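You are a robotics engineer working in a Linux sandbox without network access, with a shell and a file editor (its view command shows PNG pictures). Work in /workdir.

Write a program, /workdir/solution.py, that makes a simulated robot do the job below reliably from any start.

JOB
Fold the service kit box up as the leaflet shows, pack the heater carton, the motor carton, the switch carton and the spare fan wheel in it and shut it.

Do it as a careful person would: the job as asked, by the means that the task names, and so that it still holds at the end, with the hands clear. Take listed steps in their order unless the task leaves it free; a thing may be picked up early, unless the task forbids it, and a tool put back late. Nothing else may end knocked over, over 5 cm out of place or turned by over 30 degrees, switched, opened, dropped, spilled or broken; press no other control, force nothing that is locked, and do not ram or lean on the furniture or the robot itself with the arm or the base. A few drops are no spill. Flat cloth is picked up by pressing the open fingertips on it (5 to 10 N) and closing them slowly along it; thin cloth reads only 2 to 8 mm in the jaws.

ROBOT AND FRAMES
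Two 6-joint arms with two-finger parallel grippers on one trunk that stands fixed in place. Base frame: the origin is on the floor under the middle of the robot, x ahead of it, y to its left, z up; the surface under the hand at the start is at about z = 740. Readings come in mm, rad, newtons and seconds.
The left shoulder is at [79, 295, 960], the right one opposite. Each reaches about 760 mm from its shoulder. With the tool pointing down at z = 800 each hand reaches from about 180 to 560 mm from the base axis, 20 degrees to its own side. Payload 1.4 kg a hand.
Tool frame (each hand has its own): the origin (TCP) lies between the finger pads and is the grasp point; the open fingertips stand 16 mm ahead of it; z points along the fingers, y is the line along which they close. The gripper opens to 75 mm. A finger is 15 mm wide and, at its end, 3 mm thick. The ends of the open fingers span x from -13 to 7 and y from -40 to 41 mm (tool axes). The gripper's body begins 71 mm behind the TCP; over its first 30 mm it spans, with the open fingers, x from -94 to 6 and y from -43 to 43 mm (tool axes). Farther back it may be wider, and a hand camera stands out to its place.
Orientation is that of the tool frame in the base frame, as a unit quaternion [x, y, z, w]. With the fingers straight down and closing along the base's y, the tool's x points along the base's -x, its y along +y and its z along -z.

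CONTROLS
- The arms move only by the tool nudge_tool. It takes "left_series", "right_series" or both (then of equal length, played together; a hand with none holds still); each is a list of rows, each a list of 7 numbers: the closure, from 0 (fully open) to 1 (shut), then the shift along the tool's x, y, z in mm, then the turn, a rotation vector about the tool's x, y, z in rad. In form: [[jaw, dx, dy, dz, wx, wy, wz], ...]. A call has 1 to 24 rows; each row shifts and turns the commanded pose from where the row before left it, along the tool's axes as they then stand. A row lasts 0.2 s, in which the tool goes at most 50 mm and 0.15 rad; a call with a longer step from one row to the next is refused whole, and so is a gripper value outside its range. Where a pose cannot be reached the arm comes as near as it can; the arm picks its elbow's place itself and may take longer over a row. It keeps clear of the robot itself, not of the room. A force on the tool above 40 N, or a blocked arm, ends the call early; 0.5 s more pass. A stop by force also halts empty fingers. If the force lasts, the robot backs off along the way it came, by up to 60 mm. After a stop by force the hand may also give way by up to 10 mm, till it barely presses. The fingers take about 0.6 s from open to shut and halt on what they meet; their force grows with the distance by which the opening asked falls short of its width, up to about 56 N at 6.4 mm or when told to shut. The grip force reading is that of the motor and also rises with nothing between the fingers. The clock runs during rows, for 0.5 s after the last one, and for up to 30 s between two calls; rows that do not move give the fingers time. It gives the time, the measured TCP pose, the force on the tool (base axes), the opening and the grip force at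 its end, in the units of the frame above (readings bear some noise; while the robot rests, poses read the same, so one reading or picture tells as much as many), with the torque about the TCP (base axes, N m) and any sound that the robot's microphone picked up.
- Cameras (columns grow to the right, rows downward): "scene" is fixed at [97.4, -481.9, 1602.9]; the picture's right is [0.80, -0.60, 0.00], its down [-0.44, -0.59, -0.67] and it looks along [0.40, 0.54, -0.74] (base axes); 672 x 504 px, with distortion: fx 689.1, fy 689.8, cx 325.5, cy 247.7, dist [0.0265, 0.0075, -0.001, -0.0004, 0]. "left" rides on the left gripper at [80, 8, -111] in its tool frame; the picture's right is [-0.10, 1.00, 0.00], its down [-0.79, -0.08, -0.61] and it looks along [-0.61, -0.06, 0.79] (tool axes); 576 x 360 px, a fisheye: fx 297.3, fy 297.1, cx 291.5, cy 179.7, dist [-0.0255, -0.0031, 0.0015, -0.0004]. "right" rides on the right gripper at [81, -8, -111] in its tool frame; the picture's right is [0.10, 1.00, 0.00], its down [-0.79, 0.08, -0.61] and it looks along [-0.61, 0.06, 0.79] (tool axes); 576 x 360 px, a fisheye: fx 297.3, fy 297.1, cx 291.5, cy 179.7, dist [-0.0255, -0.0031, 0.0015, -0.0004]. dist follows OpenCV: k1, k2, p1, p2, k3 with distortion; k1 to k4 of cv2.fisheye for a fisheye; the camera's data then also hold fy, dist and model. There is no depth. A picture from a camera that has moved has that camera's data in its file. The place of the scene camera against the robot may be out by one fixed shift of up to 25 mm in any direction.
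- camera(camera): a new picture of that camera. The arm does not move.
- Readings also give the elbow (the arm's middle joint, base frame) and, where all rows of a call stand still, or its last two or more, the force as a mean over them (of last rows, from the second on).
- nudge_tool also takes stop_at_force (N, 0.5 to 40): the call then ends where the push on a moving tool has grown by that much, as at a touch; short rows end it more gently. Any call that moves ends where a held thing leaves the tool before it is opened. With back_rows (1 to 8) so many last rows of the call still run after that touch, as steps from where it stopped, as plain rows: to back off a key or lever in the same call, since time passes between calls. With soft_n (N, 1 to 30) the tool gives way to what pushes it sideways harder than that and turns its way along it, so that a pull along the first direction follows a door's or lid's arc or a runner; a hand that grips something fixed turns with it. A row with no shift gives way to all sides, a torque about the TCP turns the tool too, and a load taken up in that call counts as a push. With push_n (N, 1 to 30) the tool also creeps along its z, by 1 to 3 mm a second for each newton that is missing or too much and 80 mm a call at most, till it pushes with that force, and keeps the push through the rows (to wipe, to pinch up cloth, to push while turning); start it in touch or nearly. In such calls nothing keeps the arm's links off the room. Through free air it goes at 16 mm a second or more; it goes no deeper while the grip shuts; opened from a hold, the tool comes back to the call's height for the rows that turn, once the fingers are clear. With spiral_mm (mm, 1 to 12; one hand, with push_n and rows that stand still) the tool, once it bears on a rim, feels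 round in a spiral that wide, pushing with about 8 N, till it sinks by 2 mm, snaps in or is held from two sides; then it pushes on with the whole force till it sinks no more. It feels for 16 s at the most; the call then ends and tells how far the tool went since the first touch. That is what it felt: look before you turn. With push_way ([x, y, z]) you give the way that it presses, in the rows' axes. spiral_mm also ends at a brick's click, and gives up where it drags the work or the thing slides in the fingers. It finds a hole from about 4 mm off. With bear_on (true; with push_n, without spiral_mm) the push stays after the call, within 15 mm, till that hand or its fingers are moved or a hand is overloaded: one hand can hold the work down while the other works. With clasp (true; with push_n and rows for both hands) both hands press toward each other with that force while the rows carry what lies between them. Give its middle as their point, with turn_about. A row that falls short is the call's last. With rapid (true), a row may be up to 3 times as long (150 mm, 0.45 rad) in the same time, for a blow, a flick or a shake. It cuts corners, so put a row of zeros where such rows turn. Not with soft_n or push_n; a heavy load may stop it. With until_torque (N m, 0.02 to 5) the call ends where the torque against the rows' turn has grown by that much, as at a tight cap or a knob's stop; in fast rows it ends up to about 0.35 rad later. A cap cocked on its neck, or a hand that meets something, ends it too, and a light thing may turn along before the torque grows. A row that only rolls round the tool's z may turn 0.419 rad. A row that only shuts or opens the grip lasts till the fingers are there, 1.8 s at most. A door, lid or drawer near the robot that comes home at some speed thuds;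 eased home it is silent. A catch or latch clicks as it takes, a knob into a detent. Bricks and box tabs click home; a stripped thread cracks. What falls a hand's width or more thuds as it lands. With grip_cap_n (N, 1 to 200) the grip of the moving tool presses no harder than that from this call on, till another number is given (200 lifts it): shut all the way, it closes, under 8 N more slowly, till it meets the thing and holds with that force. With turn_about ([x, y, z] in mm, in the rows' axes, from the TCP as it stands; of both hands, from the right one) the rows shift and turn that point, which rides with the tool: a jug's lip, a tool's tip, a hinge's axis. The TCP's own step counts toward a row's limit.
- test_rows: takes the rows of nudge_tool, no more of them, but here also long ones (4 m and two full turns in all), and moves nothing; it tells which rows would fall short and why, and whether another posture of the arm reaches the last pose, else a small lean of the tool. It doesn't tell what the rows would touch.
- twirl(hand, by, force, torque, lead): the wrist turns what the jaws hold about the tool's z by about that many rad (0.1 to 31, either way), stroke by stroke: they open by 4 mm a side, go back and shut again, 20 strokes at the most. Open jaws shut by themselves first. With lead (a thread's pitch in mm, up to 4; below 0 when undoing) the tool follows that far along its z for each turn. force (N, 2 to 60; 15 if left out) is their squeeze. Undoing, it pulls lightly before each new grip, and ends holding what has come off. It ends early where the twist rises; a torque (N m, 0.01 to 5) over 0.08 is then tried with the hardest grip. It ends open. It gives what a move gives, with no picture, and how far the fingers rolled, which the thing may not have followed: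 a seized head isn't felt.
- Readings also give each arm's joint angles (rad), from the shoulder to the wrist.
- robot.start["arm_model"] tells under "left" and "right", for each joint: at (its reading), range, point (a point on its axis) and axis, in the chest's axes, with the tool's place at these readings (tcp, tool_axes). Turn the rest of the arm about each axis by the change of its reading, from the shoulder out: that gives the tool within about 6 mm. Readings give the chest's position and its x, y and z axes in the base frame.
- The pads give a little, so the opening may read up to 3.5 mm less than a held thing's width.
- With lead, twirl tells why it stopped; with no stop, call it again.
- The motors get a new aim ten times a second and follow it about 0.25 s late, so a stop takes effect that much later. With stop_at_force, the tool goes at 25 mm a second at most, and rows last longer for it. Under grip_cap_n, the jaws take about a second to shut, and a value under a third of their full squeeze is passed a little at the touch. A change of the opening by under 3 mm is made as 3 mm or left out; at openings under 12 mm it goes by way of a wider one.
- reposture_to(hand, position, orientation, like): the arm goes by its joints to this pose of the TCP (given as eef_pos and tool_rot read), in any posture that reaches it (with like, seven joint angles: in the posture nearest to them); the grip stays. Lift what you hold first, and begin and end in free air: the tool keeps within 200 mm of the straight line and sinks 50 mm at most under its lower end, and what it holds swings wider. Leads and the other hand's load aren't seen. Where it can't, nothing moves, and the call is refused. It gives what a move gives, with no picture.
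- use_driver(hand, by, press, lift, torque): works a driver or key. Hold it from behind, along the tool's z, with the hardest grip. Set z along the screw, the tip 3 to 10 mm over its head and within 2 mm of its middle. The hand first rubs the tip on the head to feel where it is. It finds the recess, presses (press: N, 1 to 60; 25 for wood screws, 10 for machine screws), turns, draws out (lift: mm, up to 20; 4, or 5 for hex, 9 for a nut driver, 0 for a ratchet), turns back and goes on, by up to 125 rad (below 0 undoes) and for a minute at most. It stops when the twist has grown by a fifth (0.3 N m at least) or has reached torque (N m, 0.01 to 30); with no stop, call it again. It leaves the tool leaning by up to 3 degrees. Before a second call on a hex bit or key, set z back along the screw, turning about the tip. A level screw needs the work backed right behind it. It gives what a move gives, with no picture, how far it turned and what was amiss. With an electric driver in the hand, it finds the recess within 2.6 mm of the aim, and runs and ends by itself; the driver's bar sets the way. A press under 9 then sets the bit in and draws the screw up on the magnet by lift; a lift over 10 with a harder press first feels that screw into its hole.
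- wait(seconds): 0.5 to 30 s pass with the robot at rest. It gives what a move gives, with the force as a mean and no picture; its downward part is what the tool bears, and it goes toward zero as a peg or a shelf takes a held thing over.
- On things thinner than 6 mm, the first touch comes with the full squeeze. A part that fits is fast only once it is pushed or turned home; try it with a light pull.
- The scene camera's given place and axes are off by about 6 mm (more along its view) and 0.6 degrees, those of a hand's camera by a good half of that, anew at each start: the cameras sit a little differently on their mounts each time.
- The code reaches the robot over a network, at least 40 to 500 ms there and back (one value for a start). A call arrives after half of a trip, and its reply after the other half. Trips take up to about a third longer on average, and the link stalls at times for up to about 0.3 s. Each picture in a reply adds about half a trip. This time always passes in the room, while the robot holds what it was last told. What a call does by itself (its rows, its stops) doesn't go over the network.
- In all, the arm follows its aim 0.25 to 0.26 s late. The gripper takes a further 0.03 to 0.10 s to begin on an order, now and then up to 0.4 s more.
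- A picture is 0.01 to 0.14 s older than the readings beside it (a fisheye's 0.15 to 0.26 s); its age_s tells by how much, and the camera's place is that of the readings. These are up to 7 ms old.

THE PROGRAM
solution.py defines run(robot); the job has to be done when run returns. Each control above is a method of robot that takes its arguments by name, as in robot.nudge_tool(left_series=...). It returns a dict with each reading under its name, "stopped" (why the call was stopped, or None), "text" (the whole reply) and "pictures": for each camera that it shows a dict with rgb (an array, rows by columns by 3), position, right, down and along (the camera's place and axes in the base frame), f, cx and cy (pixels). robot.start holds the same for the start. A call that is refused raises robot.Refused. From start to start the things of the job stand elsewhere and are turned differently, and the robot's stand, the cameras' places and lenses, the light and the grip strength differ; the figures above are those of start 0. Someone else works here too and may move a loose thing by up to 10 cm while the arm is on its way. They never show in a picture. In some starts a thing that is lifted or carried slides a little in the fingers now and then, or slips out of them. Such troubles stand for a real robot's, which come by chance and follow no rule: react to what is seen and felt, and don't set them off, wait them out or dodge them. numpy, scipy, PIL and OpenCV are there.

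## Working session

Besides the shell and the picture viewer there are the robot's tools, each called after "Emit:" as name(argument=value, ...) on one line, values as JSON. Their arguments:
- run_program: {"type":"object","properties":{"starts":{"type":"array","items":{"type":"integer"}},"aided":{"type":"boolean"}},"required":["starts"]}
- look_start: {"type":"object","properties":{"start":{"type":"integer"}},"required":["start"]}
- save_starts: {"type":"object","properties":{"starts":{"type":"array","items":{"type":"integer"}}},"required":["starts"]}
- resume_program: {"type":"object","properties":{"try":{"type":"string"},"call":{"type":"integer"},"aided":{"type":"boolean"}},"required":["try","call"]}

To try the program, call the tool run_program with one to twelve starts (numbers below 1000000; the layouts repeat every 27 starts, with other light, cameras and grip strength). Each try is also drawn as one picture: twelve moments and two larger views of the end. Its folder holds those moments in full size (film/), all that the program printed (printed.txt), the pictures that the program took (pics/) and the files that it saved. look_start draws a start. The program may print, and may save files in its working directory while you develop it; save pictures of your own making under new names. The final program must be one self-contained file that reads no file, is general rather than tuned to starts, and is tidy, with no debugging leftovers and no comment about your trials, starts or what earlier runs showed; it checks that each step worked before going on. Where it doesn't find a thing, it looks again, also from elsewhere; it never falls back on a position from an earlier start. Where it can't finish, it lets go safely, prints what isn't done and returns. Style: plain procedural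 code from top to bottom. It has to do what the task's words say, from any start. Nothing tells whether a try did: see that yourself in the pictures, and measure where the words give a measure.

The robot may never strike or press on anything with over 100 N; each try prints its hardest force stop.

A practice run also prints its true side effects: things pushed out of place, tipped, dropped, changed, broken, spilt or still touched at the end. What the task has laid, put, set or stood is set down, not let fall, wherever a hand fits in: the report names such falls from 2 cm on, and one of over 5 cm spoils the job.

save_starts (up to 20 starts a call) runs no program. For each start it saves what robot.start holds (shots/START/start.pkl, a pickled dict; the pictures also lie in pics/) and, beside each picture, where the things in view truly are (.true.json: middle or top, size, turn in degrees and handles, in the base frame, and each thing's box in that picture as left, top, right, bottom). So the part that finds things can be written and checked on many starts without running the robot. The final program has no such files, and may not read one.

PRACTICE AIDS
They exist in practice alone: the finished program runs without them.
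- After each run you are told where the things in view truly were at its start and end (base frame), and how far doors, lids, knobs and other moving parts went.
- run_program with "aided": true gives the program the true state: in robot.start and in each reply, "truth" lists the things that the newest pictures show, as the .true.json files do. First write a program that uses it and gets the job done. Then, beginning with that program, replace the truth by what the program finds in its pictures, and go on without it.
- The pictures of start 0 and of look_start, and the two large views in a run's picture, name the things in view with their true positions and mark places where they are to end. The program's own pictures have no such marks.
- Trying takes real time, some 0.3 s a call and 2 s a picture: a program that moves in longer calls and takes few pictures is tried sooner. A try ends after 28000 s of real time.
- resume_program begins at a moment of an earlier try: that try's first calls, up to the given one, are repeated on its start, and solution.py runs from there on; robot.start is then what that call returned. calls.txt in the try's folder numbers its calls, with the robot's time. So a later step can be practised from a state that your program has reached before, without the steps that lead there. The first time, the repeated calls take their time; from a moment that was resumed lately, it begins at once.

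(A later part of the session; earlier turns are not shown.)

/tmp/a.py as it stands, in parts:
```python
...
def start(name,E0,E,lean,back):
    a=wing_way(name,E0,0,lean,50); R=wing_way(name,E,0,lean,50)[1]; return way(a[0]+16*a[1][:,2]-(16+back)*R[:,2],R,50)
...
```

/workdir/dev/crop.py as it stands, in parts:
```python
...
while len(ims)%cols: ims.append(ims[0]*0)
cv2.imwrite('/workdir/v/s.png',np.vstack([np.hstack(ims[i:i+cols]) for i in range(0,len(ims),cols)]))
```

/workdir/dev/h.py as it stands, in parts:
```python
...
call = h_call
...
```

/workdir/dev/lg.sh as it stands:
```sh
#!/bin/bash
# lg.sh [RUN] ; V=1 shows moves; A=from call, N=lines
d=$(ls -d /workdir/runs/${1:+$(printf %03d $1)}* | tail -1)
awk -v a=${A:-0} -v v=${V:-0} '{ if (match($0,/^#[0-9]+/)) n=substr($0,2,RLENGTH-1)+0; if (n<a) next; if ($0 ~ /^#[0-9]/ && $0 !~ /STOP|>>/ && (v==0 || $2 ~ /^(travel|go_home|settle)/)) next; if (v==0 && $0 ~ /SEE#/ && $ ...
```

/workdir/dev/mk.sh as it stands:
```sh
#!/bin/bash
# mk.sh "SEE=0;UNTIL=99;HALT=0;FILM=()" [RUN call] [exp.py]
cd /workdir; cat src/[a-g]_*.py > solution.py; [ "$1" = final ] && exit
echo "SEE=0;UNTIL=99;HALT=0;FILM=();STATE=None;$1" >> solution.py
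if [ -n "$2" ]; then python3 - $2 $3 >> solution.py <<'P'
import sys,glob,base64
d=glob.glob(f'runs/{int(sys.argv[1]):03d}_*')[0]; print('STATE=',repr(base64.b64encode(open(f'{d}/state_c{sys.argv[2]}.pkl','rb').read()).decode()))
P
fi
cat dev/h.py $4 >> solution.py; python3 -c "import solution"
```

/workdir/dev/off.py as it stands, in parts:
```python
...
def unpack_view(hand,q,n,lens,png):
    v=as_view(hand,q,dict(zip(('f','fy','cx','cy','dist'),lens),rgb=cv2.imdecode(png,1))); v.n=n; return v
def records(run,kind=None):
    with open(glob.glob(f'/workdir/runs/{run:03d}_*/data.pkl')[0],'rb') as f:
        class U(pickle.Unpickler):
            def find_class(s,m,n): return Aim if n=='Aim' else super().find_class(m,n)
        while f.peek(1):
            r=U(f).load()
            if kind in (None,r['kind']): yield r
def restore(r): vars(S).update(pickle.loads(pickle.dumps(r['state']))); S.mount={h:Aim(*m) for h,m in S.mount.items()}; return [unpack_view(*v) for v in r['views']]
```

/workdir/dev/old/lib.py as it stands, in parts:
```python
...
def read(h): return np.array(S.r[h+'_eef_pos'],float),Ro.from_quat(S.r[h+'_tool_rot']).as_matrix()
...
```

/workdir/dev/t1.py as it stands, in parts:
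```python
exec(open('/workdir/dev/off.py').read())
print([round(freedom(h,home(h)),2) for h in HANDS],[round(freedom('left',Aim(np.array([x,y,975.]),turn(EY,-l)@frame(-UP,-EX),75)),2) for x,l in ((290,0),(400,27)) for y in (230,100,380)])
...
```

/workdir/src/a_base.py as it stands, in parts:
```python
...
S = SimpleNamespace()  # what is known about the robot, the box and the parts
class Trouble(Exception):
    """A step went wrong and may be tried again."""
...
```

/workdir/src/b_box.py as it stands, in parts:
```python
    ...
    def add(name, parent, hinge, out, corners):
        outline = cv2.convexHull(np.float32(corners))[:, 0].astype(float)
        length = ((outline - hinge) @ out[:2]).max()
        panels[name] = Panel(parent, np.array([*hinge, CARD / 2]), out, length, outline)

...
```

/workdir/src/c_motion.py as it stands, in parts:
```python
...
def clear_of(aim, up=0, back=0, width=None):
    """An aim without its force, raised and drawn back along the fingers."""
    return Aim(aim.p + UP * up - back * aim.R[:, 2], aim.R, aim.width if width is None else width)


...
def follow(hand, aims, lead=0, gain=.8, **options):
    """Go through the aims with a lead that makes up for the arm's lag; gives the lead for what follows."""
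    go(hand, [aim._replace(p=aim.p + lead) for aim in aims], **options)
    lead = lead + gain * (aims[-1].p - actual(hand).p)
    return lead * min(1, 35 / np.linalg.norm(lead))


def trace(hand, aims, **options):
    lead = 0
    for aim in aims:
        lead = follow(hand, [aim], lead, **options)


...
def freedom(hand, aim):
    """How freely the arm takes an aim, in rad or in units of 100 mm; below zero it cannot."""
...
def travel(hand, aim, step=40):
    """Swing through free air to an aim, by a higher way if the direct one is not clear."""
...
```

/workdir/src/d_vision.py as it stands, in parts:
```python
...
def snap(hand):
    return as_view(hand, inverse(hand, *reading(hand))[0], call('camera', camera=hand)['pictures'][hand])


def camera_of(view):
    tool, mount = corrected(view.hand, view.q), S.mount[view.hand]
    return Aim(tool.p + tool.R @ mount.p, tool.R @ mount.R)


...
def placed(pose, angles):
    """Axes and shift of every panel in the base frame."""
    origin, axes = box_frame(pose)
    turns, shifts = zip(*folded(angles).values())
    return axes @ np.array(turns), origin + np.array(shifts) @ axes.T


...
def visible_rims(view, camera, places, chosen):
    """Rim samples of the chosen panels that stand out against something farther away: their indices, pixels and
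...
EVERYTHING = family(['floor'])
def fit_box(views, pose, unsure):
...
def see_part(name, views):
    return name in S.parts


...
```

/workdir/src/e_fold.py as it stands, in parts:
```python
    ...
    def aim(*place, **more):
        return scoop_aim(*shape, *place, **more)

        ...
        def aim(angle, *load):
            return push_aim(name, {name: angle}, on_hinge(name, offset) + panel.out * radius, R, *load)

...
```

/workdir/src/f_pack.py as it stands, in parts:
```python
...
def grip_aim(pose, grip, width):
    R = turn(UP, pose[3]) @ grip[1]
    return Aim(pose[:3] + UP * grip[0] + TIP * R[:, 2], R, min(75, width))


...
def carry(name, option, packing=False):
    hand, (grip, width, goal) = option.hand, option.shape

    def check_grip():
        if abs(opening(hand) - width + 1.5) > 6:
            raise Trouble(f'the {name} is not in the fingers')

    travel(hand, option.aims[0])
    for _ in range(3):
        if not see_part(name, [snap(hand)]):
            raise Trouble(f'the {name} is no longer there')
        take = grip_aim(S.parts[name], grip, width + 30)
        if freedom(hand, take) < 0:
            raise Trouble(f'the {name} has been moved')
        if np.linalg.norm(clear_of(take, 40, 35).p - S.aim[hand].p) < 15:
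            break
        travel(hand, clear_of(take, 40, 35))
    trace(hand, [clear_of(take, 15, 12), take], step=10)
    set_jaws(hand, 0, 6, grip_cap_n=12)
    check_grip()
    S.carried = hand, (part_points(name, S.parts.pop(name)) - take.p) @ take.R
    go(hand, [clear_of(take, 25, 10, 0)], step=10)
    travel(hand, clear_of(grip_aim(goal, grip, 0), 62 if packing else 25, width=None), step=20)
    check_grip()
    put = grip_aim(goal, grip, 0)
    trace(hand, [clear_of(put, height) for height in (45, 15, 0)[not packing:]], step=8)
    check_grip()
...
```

```bash
cd /workdir; N=70 dev/lg.sh
```

```text
##### step 0 find the blank and the parts (call 0) t=0
=== measure the blank try 0 (call 0, step 0)
   fit left 238 408,-6,-100
   fit left 119 412,5,-101
   fit right 228 412,-9,-96
   fit right 135 416,-17,-97
   blank 408,-6,-100
   fit left 172 424,-2,-101
   fit left 117 422,-10,-101
   fit left 140 427,-1,-100
   fit left 130 430,-3,-100
   fit left 255 420,-6,-99
   fit right 164 423,-1,-96
   fit right 64 433,-5,-99
   fit right 143 416,0,-96
   fit right 90 413,-7,-96
   fit right 197 412,3,-96
   CAL [424.1   4.9 -97.6] off [ 1.1 -1.1] -98.0 1,3,5,-10,10,21/-2,-1,2 5,-1,5,-19,15,-10/-4,-2,1
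   PART heater carton 443,274,740,2 17,-269,0 BAD
   PART motor carton 693,148,740,-20 -248,-177,0 BAD
   PART switch carton 466,-358,740,-180 -89,354,0 BAD
   PART spare fan wheel 514,-283,740,-163 -127,274,0 BAD
   SEE#49 review:830<survey 424,5,-98  err [-4.0, 1.3, 0.5] 
##### step 1 clear the table round the blank (call 49) t=68
=== move the heater carton out of the way try 0 (call 49, step 1)
   OPT park:1525<move_away left 0.26 34 z0,0,-100 x98,17,0 250
   PART heater carton 443,274,740,2 19,-269,0 err [0.0, 0.0, 0.0, 0.0]
   PART heater carton 492,349,740,1 -19,-350,0 err [-2.1, 1.1, 0.0, -1.0]
   SEE#67 review:830<finish 424,5,-98  err [-3.8, 1.1, 0.5] 
=== move the spare fan wheel out of the way try 0 (call 67, step 1)
   no: right hand would fall short: row 5, 6 (row 5: joint 6 at its end (1 is at the shoulder); short by 137.0 mm and
   OPT park:1525<move_away right 0.23 42 z0,0,-100 x9,100,0 250
   PART spare fan wheel 514,-283,740,-163 -129,273,0 err [0.0, 0.0, 0.0, 0.0]
   TROUBLE the spare fan wheel is not in the fingers
##### FAILED RuntimeError('halt')
```

```bash
cd /workdir; A=50 V=1 N=26 dev/lg.sh; cat > dev/show.py <<'E'
# show.py RUN call[,call..] [scale] [draw] : recorded views (with the true box drawn if draw)
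exec(open('/workdir/dev/off.py').read())
run=int(sys.argv[1]); calls=[int(x) for x in sys.argv[2].split(',')]; sc=float(sys.argv[3]) if len(sys.argv)>3 else 1; ims=[]; seen=set()
for r in records(run):
    if r['n'] in calls and (r['n'],r['views'][0][2]) not in seen:
        seen.add((r['n'],r['views'][0][2]))
        for v,raw in zip(restore(r),r['views']):
            im=cv2.resize(cv2.imdecode(raw[4],1)[:,:,::-1],None,fx=sc,fy=sc,interpolation=cv2.INTER_CUBIC if sc>1 else cv2.INTER_AREA)
            if len(sys.argv)>4:
                pose,ang=(r['tpose'],{**S.angles,**r['tangles']}) if sys.argv[4]=='t' else fit_box([unpack_view(*x) for x in r['views']],S.pose,r.get('unsure',()))[:2]
                _,px,n,b=visible_rims(v,camera_of(v),placed(pose,ang),EVERYTHING)
                for p,k in zip(px,b): cv2.circle(im,tuple(int(x) for x in ((p+.5)*sc-.5)*4),3,(255,255,0) if k else (0,0,255),-1,16,2)
            cv2.putText(im,str(v.n),(4,16),0,.5,(0,255,255),1); ims.append(im)
c=min(len(ims),max(1,int(1750/ims[0].shape[1]))); ims+=[ims[0]*0]*(-len(ims)%c)
cv2.imwrite('/workdir/v/s.png',np.vstack([np.hstack(ims[i:i+c]) for i in range(0,len(ims),c)]))
E
python3 -c "
exec(open('dev/off.py').read())
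print([(r['n'],r['kind'][0]) for r in records(90)][-10:])"
```

```text
   PART heater carton 443,274,740,2 19,-269,0 err [0.0, 0.0, 0.0, 0.0]
#53 carry:1488<park l:19,-269,36 e0,0,2 F6,1,1 o64 g0
#54 carry:1488<park l:18,-270,9 e-1,0,3 F1,0,1 o64 g0
#55 carry:1489<park l:20,-270,5 e1,0,0 F1,1,0 o33 g13
#56 carry:1492<park l:22,-270,38 e3,-1,-4 F-3,-1,-3 o33 g12
#58 carry:1496<park l:-17,-351,24 e0,0,2 F-6,-1,-1 o33 g13
#59 carry:1496<park l:-18,-352,8 e-1,-1,2 F1,1,0 o33 g12
#60 carry:1499<park l:-17,-351,6 e0,0,0 F0,0,1 o54 g0
#61 carry:1500<park l:-16,-350,81 e1,1,-5 F6,1,-1 o54 g0
   PART heater carton 492,349,740,1 -19,-350,0 err [-2.1, 1.1, 0.0, -1.0]
   SEE#67 review:830<finish 424,5,-98  err [-3.8, 1.1, 0.5] 
=== move the spare fan wheel out of the way try 0 (call 67, step 1)
   no: right hand would fall short: row 5, 6 (row 5: joint 6 at its end (1 is at the shoulder); short by 137.0 mm and
   OPT park:1525<move_away right 0.23 42 z0,0,-100 x9,100,0 250
   PART spare fan wheel 514,-283,740,-163 -129,273,0 err [0.0, 0.0, 0.0, 0.0]
#72 carry:1488<park r:-131,273,35 e-2,0,4 F1,0,2 o72 g0
#73 carry:1488<park r:-129,272,4 e-1,0,3 F0,1,0 o72 g0
#74 carry:1489<park r:-127,273,1 e0,0,0 F0,0,0 o0 g0
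   TROUBLE the spare fan wheel is not in the fingers
##### FAILED RuntimeError('halt')
[(41, 'b'), (41, 'p'), (41, 'p'), (41, 'p'), (41, 'p'), (49, 'b'), (52, 'p'), (62, 'p'), (67, 'b'), (71, 'p')]
```

```bash
cd /workdir; python3 dev/show.py 90 49,52,71 1.4 t
```

```text
(no output)
```

View /workdir/v/s.png

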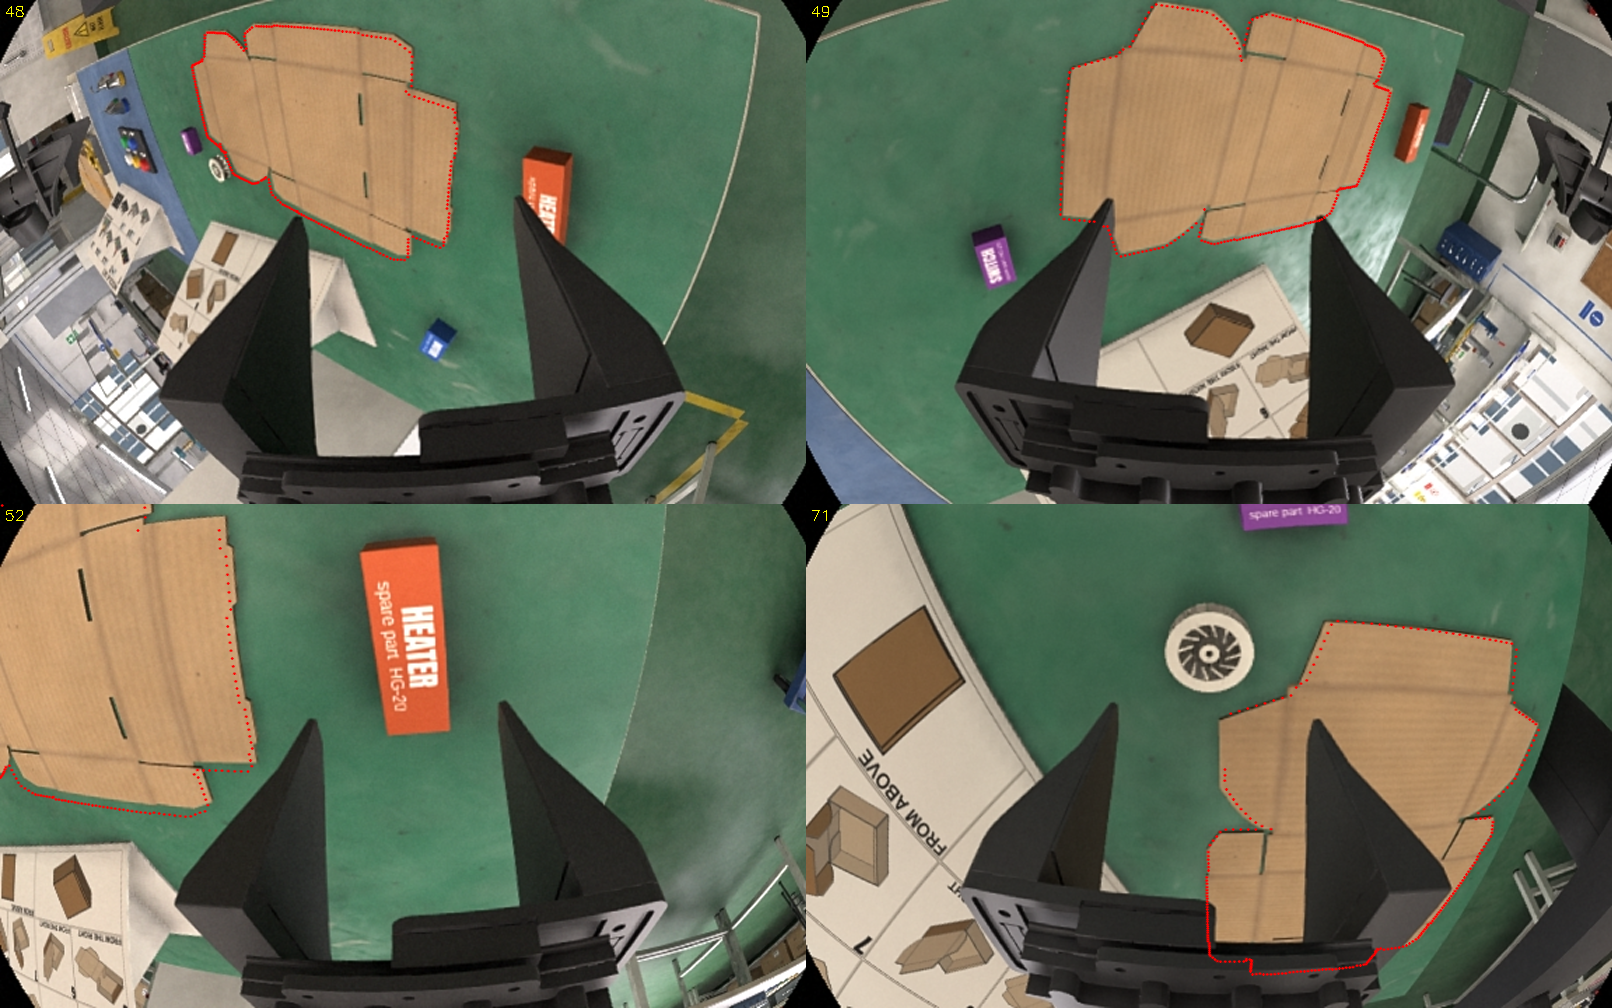

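```bash
cd /workdir; cat > dev/ed.py <<'E'
import glob
def sub(old,new,count=1):
    hits=[f for f in glob.glob('/workdir/src/*.py') if old in open(f).read()]
    assert len(hits)==1 and (count==0 or open(hits[0]).read().count(old)==count),(hits,old[:80])
    s=open(hits[0]).read().replace(old,new); open(hits[0],'w').write(s)
def redef(name,new):
    import re
    for f in glob.glob('/workdir/src/*.py'):
        s=open(f).read(); m=re.search(rf'^def {name}\(.*?\n(?=\n\n\S|\Z|\n\n\Z)',s,re.S|re.M)
        if m: open(f,'w').write(s[:m.start()]+(new.strip('\n')+'\n' if new else '')+s[m.end()+(0 if new else 2):]); return
    assert 0,name
E
python3 - <<'E'
exec(open('/workdir/dev/ed.py').read())
sub('''    for _ in range(3):
        if not see_part(name, [snap(hand)]):
            raise Trouble(f'the {name} is no longer there')
        take = grip_aim(S.parts[name], grip, width + 30)
        if freedom(hand, take) < 0:
            raise Trouble(f'the {name} has been moved')
        if np.linalg.norm(clear_of(take, 40, 35).p - S.aim[hand].p) < 15:
            break
        travel(hand, clear_of(take, 40, 35))
    trace(hand, [clear_of(take, 15, 12), take], step=10)
''','''    take, lead = option.aims[1], 0
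    for up, back, allowed in ((18, 14, 20), (0, 0, 8)):
        if not see_part(name, [snap(hand)]):
            raise Trouble(f'the {name} is no longer there')
        planned, take = take, grip_aim(S.parts[name], grip, width + 30)
        if np.linalg.norm(take.p - planned.p) > allowed or freedom(hand, take) < 0:
            raise Trouble(f'the {name} has been moved')
        lead = follow(hand, [clear_of(take, up, back)], lead, step=10)
''')
E
dev/mk.sh "SEE=1" 90 67
```

```text
(no output)
```

Emit:
resume_program(try="090_start5", call=67, aided=true)

```text
start 5: the program ran to its end; ended at 486 s after 196 calls; force stops 0; side effects: none; picture: runs/091_start5/film.png
truly, at the start (base frame, mm): service kit box middle [423.0, 6.0, 741.0], turned 172.0 degrees; heater carton middle [442.0, 275.0, 753.0], turned 2.0 degrees; service kit box inside top [422.0, 4.0, 743.0], turned 172.0 degrees; motor carton middle [692.0, 149.0, 753.0], turned -20.0 degrees; switch carton middle [465.0, -357.0, 751.0], turned -180.0 degrees; spare fan wheel middle [513.0, -282.0, 748.0], turned -163.0 degrees; service kit box right side middle [312.0, 20.0, 741.0], turned to 0.0 degrees (shut 90.0, open 0.0); service kit box right front ear middle [325.0, 114.0, 741.0], turned to -0.0 degrees (shut 90.0, open 0.0); service kit box right lid wing middle [299.0, -165.0, 741.0], turned to 0.0 degrees (shut 90.0, open 0.0); service kit box right back ear middle [300.0, -72.0, 741.0], turned to 0.0 degrees (shut 90.0, open 0.0); service kit box lid middle [399.0, -175.0, 741.0], turned to -0.0 degrees (shut 90.0, open 0.0); service kit box back wall middle [410.0, -87.0, 741.0], turned to -0.0 degrees (shut 90.0, open 0.0); service kit box front wall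 middle [435.0, 99.0, 741.0], turned to -0.0 degrees (shut 90.0, open 0.0); service kit box wall top middle [439.0, 126.0, 741.0], turned to -0.0 degrees (shut 90.0, open 0.0); service kit box lid flap middle [388.0, -258.0, 741.0], turned to 0.0 degrees (shut 90.0, open 0.0); service kit box inner wall middle [442.0, 153.0, 741.0], turned to -0.0 degrees (shut 90.0, open 0.0)
truly, at the end (base frame, mm): service kit box middle [402.0, 44.0, 742.0], turned -172.0 degrees; heater carton middle [491.0, 350.0, 753.0], turned 1.0 degrees; service kit box inside top [402.0, 42.0, 743.0], turned -172.0 degrees; motor carton middle [692.0, 149.0, 753.0], turned -20.0 degrees; switch carton middle [465.0, -357.0, 751.0], turned -180.0 degrees; spare fan wheel middle [546.0, -332.0, 748.0], turned -165.0 degrees; service kit box inner wall middle [381.0, 190.0, 751.0], turned to 23.2 degrees (shut 90.0, open 0.0); service kit box lid flap middle [439.0, -220.0, 742.0], turned to 0.0 degrees (shut 90.0, open 0.0); service kit box right lid wing middle [328.0, -154.0, 742.0], turned to 0.1 degrees (shut 90.0, open 0.0); service kit box wall top middle [385.0, 164.0, 742.0], turned to 0.2 degrees (shut 90.0, open 0.0); service kit box right front ear middle [293.0, 124.0, 764.0], turned to -1.2 degrees (shut 90.0, open 0.0); service kit box front wall middle [389.0, 137.0, 741.0], turned to 0.0 degrees (shut 90.0, open 0.0); service kit box lid middle [427.0, -137.0, 742.0], turned to 0.1 degrees (shut 90.0, open 0.0); service kit box left front ear middle [484.0, 152.0, 764.0], turned to -1.0 degrees (shut 90.0, open 0.0); service kit box right back ear middle [342.0, -35.0, 775.0], turned to 81.7 degrees (shut 90.0, open 0.0); service kit box right side middle [307.0, 30.0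, 764.0], turned to 67.4 degrees (shut 90.0, open 0.0)
truly, parts that move: service kit box right side turns from 90 (shut) to 0 (open) degrees: 0 at the start, 0 to 140.4 on the way, 67.4 at the end; service kit box right front ear turns from 90 (shut) to 0 (open) degrees: -0 at the start, -7.5 to -0 on the way, -1.2 at the end; service kit box right lid wing turns from 90 (shut) to 0 (open) degrees: 0 at the start, 0 to 0.1 on the way, 0.1 at the end; service kit box right back ear turns from 90 (shut) to 0 (open) degrees: 0 at the start, -7.6 to 154.1 on the way, 81.7 at the end; service kit box lid turns from 90 (shut) to 0 (open) degrees: -0 at the start, -0.3 to 0.1 on the way, 0.1 at the end; service kit box back wall turns from 90 (shut) to 0 (open) degrees: -0 at the start, -3.3 to 1.5 on the way, -0.1 at the end; service kit box front wall turns from 90 (shut) to 0 (open) degrees: -0 at the start, -0.1 to 2.2 on the way, 0 at the end; service kit box wall top turns from 90 (shut) to 0 (open) degrees: -0 at the start, -0.4 to 3.7 on the way, 0.2 at the end
Could not move the spare fan wheel out of the way this time: the spare fan wheel has been moved
```

```bash
cd /workdir; X="PART|no:" N=90 W=130 dev/lg.sh
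```

```text
##### step 1 clear the table round the blank (call 67) t=93
=== move the spare fan wheel out of the way try 0 (call 67, step 1)
   OPT park:1523<move_away right 0.23 42 z0,0,-100 x9,100,0 250
   TROUBLE the spare fan wheel has been moved
   SEE#79 review:830<clear_table 424,5,-98  err [-3.8, 0.7, 0.4] 
##### step 2 raise the first side (call 79) t=112
=== fold the near side try 0 (call 79, step 2)
   OPT raise_side:1696<logged right 0.17 36 z-5,-21,-98 x-1,98,-21 56
   SEE#88 look:821<ratchet 424,4,-97 NS=15 err [-0.5, 6.9, -0.3]  BAD
   SEE#93 look:821<ratchet 423,4,-97 NS=24 err [0.7, 7.0, 0.1]  BAD
   SEE#98 look:821<ratchet 424,3,-97 NS=32 err [-1.5, 6.4, -0.5]  BAD
   SEE#109 review:830<finish 425,2,-98 NS=63 err [-4.4, 2.0, -0.0]  BAD
=== bring the box in front of the robot try 0 (call 109, step 2)
   OPT shift_box:1077<logged left 0.30 1 near side -20 z0,0,-100 x0,-100,0 28
   SEE#124 review:830<finish 409,44,-82 NS=63 err [-5.4, 1.0, -0.0]  BAD
##### step 3 fold the sides (call 124) t=207
=== fold the inner try 0 (call 124, step 3)
   OPT raise_inner_wall:1700<logged left 0.23 42 z-10,5,-99 x99,1,-10 41
   SEE#144 review:830<finish 408,44,-82 inner=27 err [-4.7, 1.1, -0.1] NW=5/0 BAD
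=== fold the far side try 0 (call 144, step 3)
   OPT raise_side:1696<logged left 0.23 48 z5,21,-98 x1,-98,-21 54
   SEE#153 look:821<ratchet 406,43,-82 FS=22 err [-0.9, 4.2, 0.0]  BAD
   SEE#158 look:821<ratchet 406,43,-82 FS=36 err [0.1, 4.6, -0.5]  BAD
   SEE#163 look:821<ratchet 403,43,-82 inner=23 FS=66 err [-1.2, 4.1, -0.4]  BAD
   SEE#169 review:830<finish 403,43,-82 FS=66 err [-4.8, 1.1, -0.1]  BAD
   OPT push:1202<crease_side right 0.15 35 z0,0,-100 x51,-86,0 190 hold -30,-93
   SEE#192 review:830<finish 403,43,-82 NS=78 err [-4.2, 1.9, 0.0]  BAD
   OPT push:1202<crease_side left 0.23 -35 z-17,12,-98 x95,29,-13 174 hold 30,93
   SEE#215 review:830<finish 403,43,-82 FS=79 err [-4.1, 1.2, 0.1]  BAD
##### step 4 fold the ears (call 215) t=397
=== fold the near back ear try 0 (call 215, step 4)
   OPT push:1202<fold_ear right 0.27  z0,0,-100 x45,-89,0 86 hold 0,-93
   SEE#239 review:830<finish 403,43,-82 NS=67 NBE=82 err [-3.9, 1.0, 0.1] 
=== fold the far back ear try 0 (call 239, step 4)
   OPT push:1202<fold_ear right 0.21  z-19,-9,-98 x27,-96,4 48 hold 0,-93
   SEE#245 look:821<push 403,43,-82  err [5.0, 3.2, -0.4]  BAD
   SEE#263 review:830<finish 403,43,-82 FS=67 FBE=80 err [-4.5, 0.9, 0.2]  BAD
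=== fold the near front ear try 0 (call 263, step 4)
p][1]()
    ~~~~~~~~~~~~~~~~^^
  File "solution.py", line 1727, in fold_ears
    fold_to(name, 70, fold_ear)
    ~~~~~~~^^^^^^^^^^^^^^^^^^^^
  File "solution.py", line 994, in fold_to
    insist(f'fold the {name}', lambda: S.angles[name] >= least, lambda tried: how(name, tried), tries)
    ~~~~~~^^^^^^^^^^^^^^^^^^^^^^^^^^^^^^^^^^^^^^^^^^^^^^^^^^^^^^^^^^^^^^^^^^^^^^^^^^^^^^^^^^^^^^^^^^^^
  File "solution.py", line 1888, in insist
    _insist(task, done, logged, tries)
    ~~~~~~~^^^^^^^^^^^^^^^^^^^^^^^^^^^
  File "solution.py", line 984, in insist
    act(tried)
    ~~~^^^^^^^
  File "solution.py", line 1883, in logged
    try: act(k)
         ~~~^^^
  File "solution.py", line 994, in <lambda>
    insist(f'fold the {name}', lambda: S.angles[name] >= least, lambda tried: how(name, tried), tries)
                                                                              ~~~^^^^^^^^^^^^^
  File "solution.py", line 1270, in fold_ear
    push(plan, shapes, [(0, 93 * away)] * (away > 0 or S.angles['front'] < 20) + spots, tried, [name, side])
                       ~~~~~~~~~~~~~~~~~^~~~~~~~~~~~~~~~~~~~~~~~~~~~~~~~~~~~~~
TypeError: can't multiply sequence by non-int of type 'numpy.bool'
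```

```bash
cd /workdir && ls && wc -l src/* && cat dev/mk.sh && ls runs | tail -5 && ls runs/091_start5 | head -40
```

```text
dev
pics
runs
shots
solution.py
src
start0
v
  178 src/a_base.py
   99 src/b_box.py
  239 src/c_motion.py
  440 src/d_vision.py
  472 src/e_fold.py
  251 src/f_pack.py
  100 src/g_run.py
 1779 total
#!/bin/bash
# mk.sh "SEE=0;UNTIL=99;HALT=0;FILM=()" [RUN call] [exp.py]
cd /workdir; cat src/[a-g]_*.py > solution.py; [ "$1" = final ] && exit
echo "SEE=0;UNTIL=99;HALT=0;FILM=();STATE=None;$1" >> solution.py
if [ -n "$2" ]; then python3 - $2 $3 >> solution.py <<'P'
import sys,glob,base64
d=glob.glob(f'runs/{int(sys.argv[1]):03d}_*')[0]; print('STATE=',repr(base64.b64encode(open(f'{d}/state_c{sys.argv[2]}.pkl','rb').read()).decode()))
P
fi
cat dev/h.py $4 >> solution.py; python3 -c "import solution"
087_start5
088_start5
089_start5
090_start5
091_start5
calls.txt
data.pkl
film
film.png
log.txt
pics
printed.txt
solution.py
state_c109.pkl
state_c124.pkl
state_c144.pkl
state_c215.pkl
state_c239.pkl
state_c263.pkl
state_c67.pkl
state_c79.pkl
```

```bash
cd /workdir && cat src/a_base.py src/b_box.py
```

```text
"""Fold the service kit box, pack the four parts into it and shut it.

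Lengths are in mm, forces in N and angles in degrees (joint angles in rad). The hand cameras do all the seeing.
The box frame has its origin under the middle of the floor panel, y toward the lid, z up and x toward the robot;
where the lid points to the robot's left it is a mirrored frame, so that one set of moves serves both ways round.
"""
import itertools
from collections import namedtuple
from types import SimpleNamespace

import cv2
import numpy as np
from scipy.ndimage import gaussian_filter, map_coordinates
from scipy.optimize import least_squares
from scipy.spatial.distance import cdist
from scipy.spatial.transform import Rotation

HANDS = ('left', 'right')
SIDE = {'left': 1, 'right': -1}
EX, EY, UP = np.eye(3)
TABLE = 740.
S = SimpleNamespace()  # what is known about the robot, the box and the parts


class Trouble(Exception):
    """A step went wrong and may be tried again."""


class GiveUp(Exception):
    """A step cannot be finished."""


# ---------------------------------------------------------------- geometry

def unit(v):
    return np.asarray(v, float) / np.linalg.norm(v)


def cross(a, b):
    return np.array([a[1] * b[2] - a[2] * b[1], a[2] * b[0] - a[0] * b[2], a[0] * b[1] - a[1] * b[0]])


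def rotation(vector):
    return cv2.Rodrigues(np.asarray(vector, float))[0]


def turn(axis, degrees):
    return rotation(np.radians(degrees) * axis)


def turn_vector(R):
    return Rotation.from_matrix(R).as_rotvec()


def frame(z, x):
    z = unit(z)
    x = unit(x - z * (x @ z))
    return np.array([x, cross(z, x), z]).T


def sin(degrees):
    return np.sin(np.radians(degrees))


def cos(degrees):
    return np.cos(np.radians(degrees))


def wrap(degrees, period=360):
    return (degrees + period / 2) % period - period / 2


def outside(points, outline):
    """Distance of plane points from a convex, counter-clockwise outline; 0 within it."""
    edges = np.roll(outline, -1, 0) - outline
    offsets = points[:, None] - outline
    along = np.clip((offsets * edges).sum(2) / (edges * edges).sum(1), 0, 1)
    beyond = (offsets[..., 0] * edges[:, 1] > offsets[..., 1] * edges[:, 0]).any(1)
    return beyond * np.linalg.norm(offsets - along[..., None] * edges, axis=2).min(1)


# ---------------------------------------------------------------- the arms

LOW = np.array([-2.58, -1.536, 0.035, -1.536, -1.536, -2.059])
HIGH = np.array([2.58, 2.059, 3.054, 1.536, 1.536, 2.059])
STIFFNESS = np.array([80., 80, 80, 10, 10, 10])  # N m per rad
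UPPER_ARM, FOREARM, WRIST, ELBOW_OFFSET = 264., 252.3, 74., 0.2402
TIP = 16.  # poses are those of the point between the fingertips, this far ahead of the TCP
WRIST_TO_TIP = np.array([44.4, 0, 182.2])


def shoulder(hand):
    return np.array([60., 300. * SIDE[hand], 960.])


def inverse(hand, p, R):
    """Joint angles for a pose, and how much farther the arm could stretch."""
    wrist = p - R @ WRIST_TO_TIP - shoulder(hand)
    yaw = np.arctan2(wrist[1], wrist[0])
    out = np.array([np.cos(yaw), np.sin(yaw), 0])
    across, z = cross(UP, out), R[:, 2]
    pitch = np.arctan2(z @ out, z[2]) % (2 * np.pi)
    link = np.sin(pitch) * out + np.cos(pitch) * UP
    x = cross(across, link)
    span = wrist - WRIST * link - 20 * out
    length = np.linalg.norm(span)
    bend = np.arccos(np.clip((length ** 2 - UPPER_ARM ** 2 - FOREARM ** 2) / (2 * UPPER_ARM * FOREARM), -1, 1))
    lift = np.arctan2(span @ out, span[2]) - np.arctan2(FOREARM * np.sin(bend), UPPER_ARM + FOREARM * np.cos(bend))
    elbow = bend + ELBOW_OFFSET
    roll = np.arctan2(R[:, 0] @ cross(z, x), R[:, 0] @ x)
    q = np.array([-yaw, lift, elbow, pitch - lift - elbow, np.arcsin(np.clip(z @ across, -1, 1)), -roll])
    return q, UPPER_ARM + FOREARM - length


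def forward(hand, q):
    """Pose of the fingertips, and the axis and place of each joint."""
    out = np.array([np.cos(q[0]), -np.sin(q[0]), 0])
    across = cross(UP, out)
    links = [np.sin(a) * out + np.cos(a) * UP for a in (q[1], q[1] + q[2] - ELBOW_OFFSET, q[1] + q[2] + q[3])]
    places = np.cumsum([shoulder(hand), 20 * out, UPPER_ARM * links[0], FOREARM * links[1], WRIST * links[2], 0 * UP], 0)
    swivel = cross(across, links[2])
    z = links[2] * np.cos(q[4]) + across * np.sin(q[4])
    x = swivel * np.cos(q[5]) - cross(z, swivel) * np.sin(q[5])
    R = np.array([x, cross(z, x), z]).T
    return places[5] + R @ WRIST_TO_TIP, R, np.array([-UP, across, across, across, -swivel, -z]), places


def finger_points(step):
    """Surface of one finger in tool axes, with its pad at y = 0 and its back toward +y."""
    depths = [0, 8, 16, 26, 36, 46, 56, 66, 80]
    points = []
    for depth in np.arange(0, 80.1, step):
        thickness = np.interp(depth, depths, [2.8, 4.2, 5.6, 7.5, 11.5, 16, 20, 24, 24])
        edge = -np.interp(depth, depths, [5, 13, 19, 25, 31, 38, 45, 54, 70])
        points += [(5, thickness, -depth), (edge / 2, thickness, -depth), (edge, .7 * thickness, -depth)]
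    return np.array(points)


def hand_model():
    """Points on the hand; the fourth column is the share of the opening by which a point moves."""
    finger = finger_points(10)
    points = [(x, side * y * back, z, side / 2) for x, y, z in finger for side in (1, -1) for back in (0, 1)]
    points += [(x, y, z, 0) for x in np.linspace(-94, 6, 6) for y in np.linspace(-46, 46, 6) for z in (-87, -117)]
    points += [(36 * cos(a) - 44, 36 * sin(a), -z, 0) for z in (136, 161, 186, 211) for a in range(0, 360, 36)]
    points += [(x, 0, -141, 0) for x in (10, 30, 50)]
    points += [(x, y, z, 0) for x in (68, 88, 108) for y in (-26, 0, 26) for z in (-157, -137, -117)]
    return np.array(points)


HAND = hand_model()
SHUT_FINGERS = np.vstack([finger_points(2)[:99] * [1, side, 1] for side in (1, -1)])
# Balls round the forearm (0), the two wrist links (1, 2) and the hand (3): link, centre, radius.
BALLS = np.array([
    (0, 0, 0, -200, 30), (0, 0, 0, -144, 30), (0, 0, 0, -80, 26), (1, 0, 0, -67, 49), (1, -75, -8, -16, 26),
    (1, -85, -13, 19, 13), (1, -85, 19, -15, 15), (1, -81, 13, 14, 17), (1, -50, 0, -2, 32), (2, -2, 0, 4, 36),
    (2, 0, 0, 60, 22), (3, -95, -52, -79, 12), (3, -95, 54, -82, 12), (3, -50, -50, -81, 9), (3, -50, 57, -71, 11),
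    (3, -7, -64, -81, 7), (3, -3, 65, -81, 7), (3, -50, 0, -54, 12), (3, -8, 0, -26, 12), (3, 4, 0, -8, 15),
    (3, 93, 0, -143, 10), (3, 87, 0, -120, 7), (3, 35, 0, -133, 9)])


def hand_points(p, R, width):
    return p + (HAND[:, :3] + np.outer(HAND[:, 3], width * EY)) @ R.T


def arm_balls(hand, p, R):
    _, _, axes, places = forward(hand, inverse(hand, p, R)[0])
    across, swivel = axes[1], -axes[4]
    links = [frame(places[3] - places[2], cross(across, places[3] - places[2])),
             frame(places[4] - places[3], swivel), frame(R[:, 2], swivel), R]
    link = BALLS[:, 0]
    centres = np.array([places[3], places[4], places[4], p])[link]
    return np.c_[centres + np.einsum('kij,kj->ki', np.array(links)[link], BALLS[:, 1:4]), BALLS[:, 4]]


def apart(balls, others):
    return (cdist(balls[:, :3], others[:, :3]) - balls[:, 3, None] - others[:, 3]).min()


# ---------------------------------------------------------------- the box and the parts

Panel = namedtuple('Panel', 'parent hinge out length outline')
CARD = 3.
ENDS = {'near': 1, 'far': -1}


def blank_model():
    """The panels as they lie in the flat blank; each one folds up about its hinge."""
    panels = {}

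    def add(name, parent, hinge, out, corners):
        outline = cv2.convexHull(np.float32(corners))[:, 0].astype(float)
        length = ((outline - hinge) @ out[:2]).max()
        panels[name] = Panel(parent, np.array([*hinge, CARD / 2]), out, length, outline)

    for name, parent, start, end, widths in (
            ('floor', None, -69, 69, (86.5, 86.5)), ('front', 'floor', -69, -118, (87.5, 87.5)),
            ('top', 'front', -118, -125, (82.5, 82.5)), ('inner', 'top', -125, -170, (82, 80)),
            ('back', 'floor', 69, 118, (85.5, 85.5)), ('lid', 'back', 118, 246, (82, 82)),
            ('flap', 'lid', 246, 286, (77, 65.5))):
        corners = [(sign * x, y) for x, y in zip(widths, (start, end)) for sign in (1, -1)]
        add(name, parent, (0, start), EY * np.sign(end - start), corners)
    for end, sign in ENDS.items():
        for name, parent, hinge, out, corners in (
                ('side', 'floor', (86.5, 0), EX, [(86.5, -65.5), (135, -65.5), (135, 65.5), (86.5, 65.5)]),
                ('front ear', end + ' side', (106.5, -65.5), -EY,
                 [(89, -124), (123, -124), (133.5, -103), (133.5, -65.5), (89, -65.5)]),
                ('back ear', end + ' side', (106.5, 65.5), EY,
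                 [(89, 65.5), (133.5, 65.5), (133.5, 101), (123, 122), (89, 122)]),
                ('wing', 'lid', (82, 196), EX,
                 [(82, 124), (91, 127), (101, 135), (112, 150), (122, 169), (122, 224), (82, 239)])):
            add(f'{end} {name}', parent, np.multiply(hinge, (sign, 1)), out * (sign, 1, 1),
                np.multiply(corners, (sign, 1)))
    return panels


PANELS = blank_model()
SIDES, FRONT_EARS, BACK_EARS, WINGS = ([f'{end} {name}' for end in ENDS]
                                       for name in ('side', 'front ear', 'back ear', 'wing'))
# Size, and place in the box (x, y, turn), in the order of packing.
Part = namedtuple('Part', 'size place')
PARTS = {'heater carton': Part((100, 34, 26), (-20, 33, 0)), 'motor carton': Part((58, 32, 26), (-38, -20, 0)),
         'switch carton': Part((48, 28, 22), (56, 12, 90)), 'spare fan wheel': Part((42, 42, 16), (17, -15, 0))}


def hinge_axis(name):
    return cross(PANELS[name].out, UP)


def folded(angles):
    """Rotation and shift that take each panel from the flat blank to its place at these hinge angles."""
    places = {'floor': (np.eye(3), np.zeros(3))}
    for name, panel in PANELS.items():
        if panel.parent:
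            axes, shift = places[panel.parent]
            R = turn(hinge_axis(name), angles[name])
            places[name] = axes @ R, shift + axes @ (panel.hinge - R @ panel.hinge)
    return places


def bent(changes):
    return {**S.angles, **changes}


def box_frame(pose=None):
    """Origin and axes of the box frame; a pose is x, y and the heading of the lid."""
    x, y, heading = S.pose if pose is None else pose
    return np.array([x, y, TABLE]), turn(UP, heading - 90) * (S.mirror, 1, 1)


def card_gap(points, ignore=()):
    origin, axes = box_frame()
    points = (points - origin) @ axes
    gap = 40.
    for name, (R, shift) in folded(S.angles).items():
        near = (points - shift) @ R - UP * CARD / 2
        near = near[abs(near[:, 2]) < gap]
        if name not in ignore and len(near):
            gap = min(gap, np.hypot(outside(near[:, :2], PANELS[name].outline), near[:, 2]).min() - CARD / 2)
    return gap


def part_points(name, pose):
    """Points all over a part; its pose is x, y, the height of its foot and its heading."""
    grid = [np.linspace(-size / 2, size / 2, size // 15 + 2) for size in PARTS[name].size]
    return (np.array(list(itertools.product(*grid))) + UP * grid[2][-1]) @ turn(UP, pose[3]).T + pose[:3]


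def part_gap(points, ignore=()):
    gap = 40.
    for name, pose in S.parts.items():
        if name not in ignore:
            half = np.array(PARTS[name].size) / 2
            beyond = abs((points - pose[:3]) @ turn(UP, pose[3]) - UP * half[2]) - half
            gap = min(gap, np.linalg.norm(np.maximum(beyond, 0), axis=1).min())
    return gap
```

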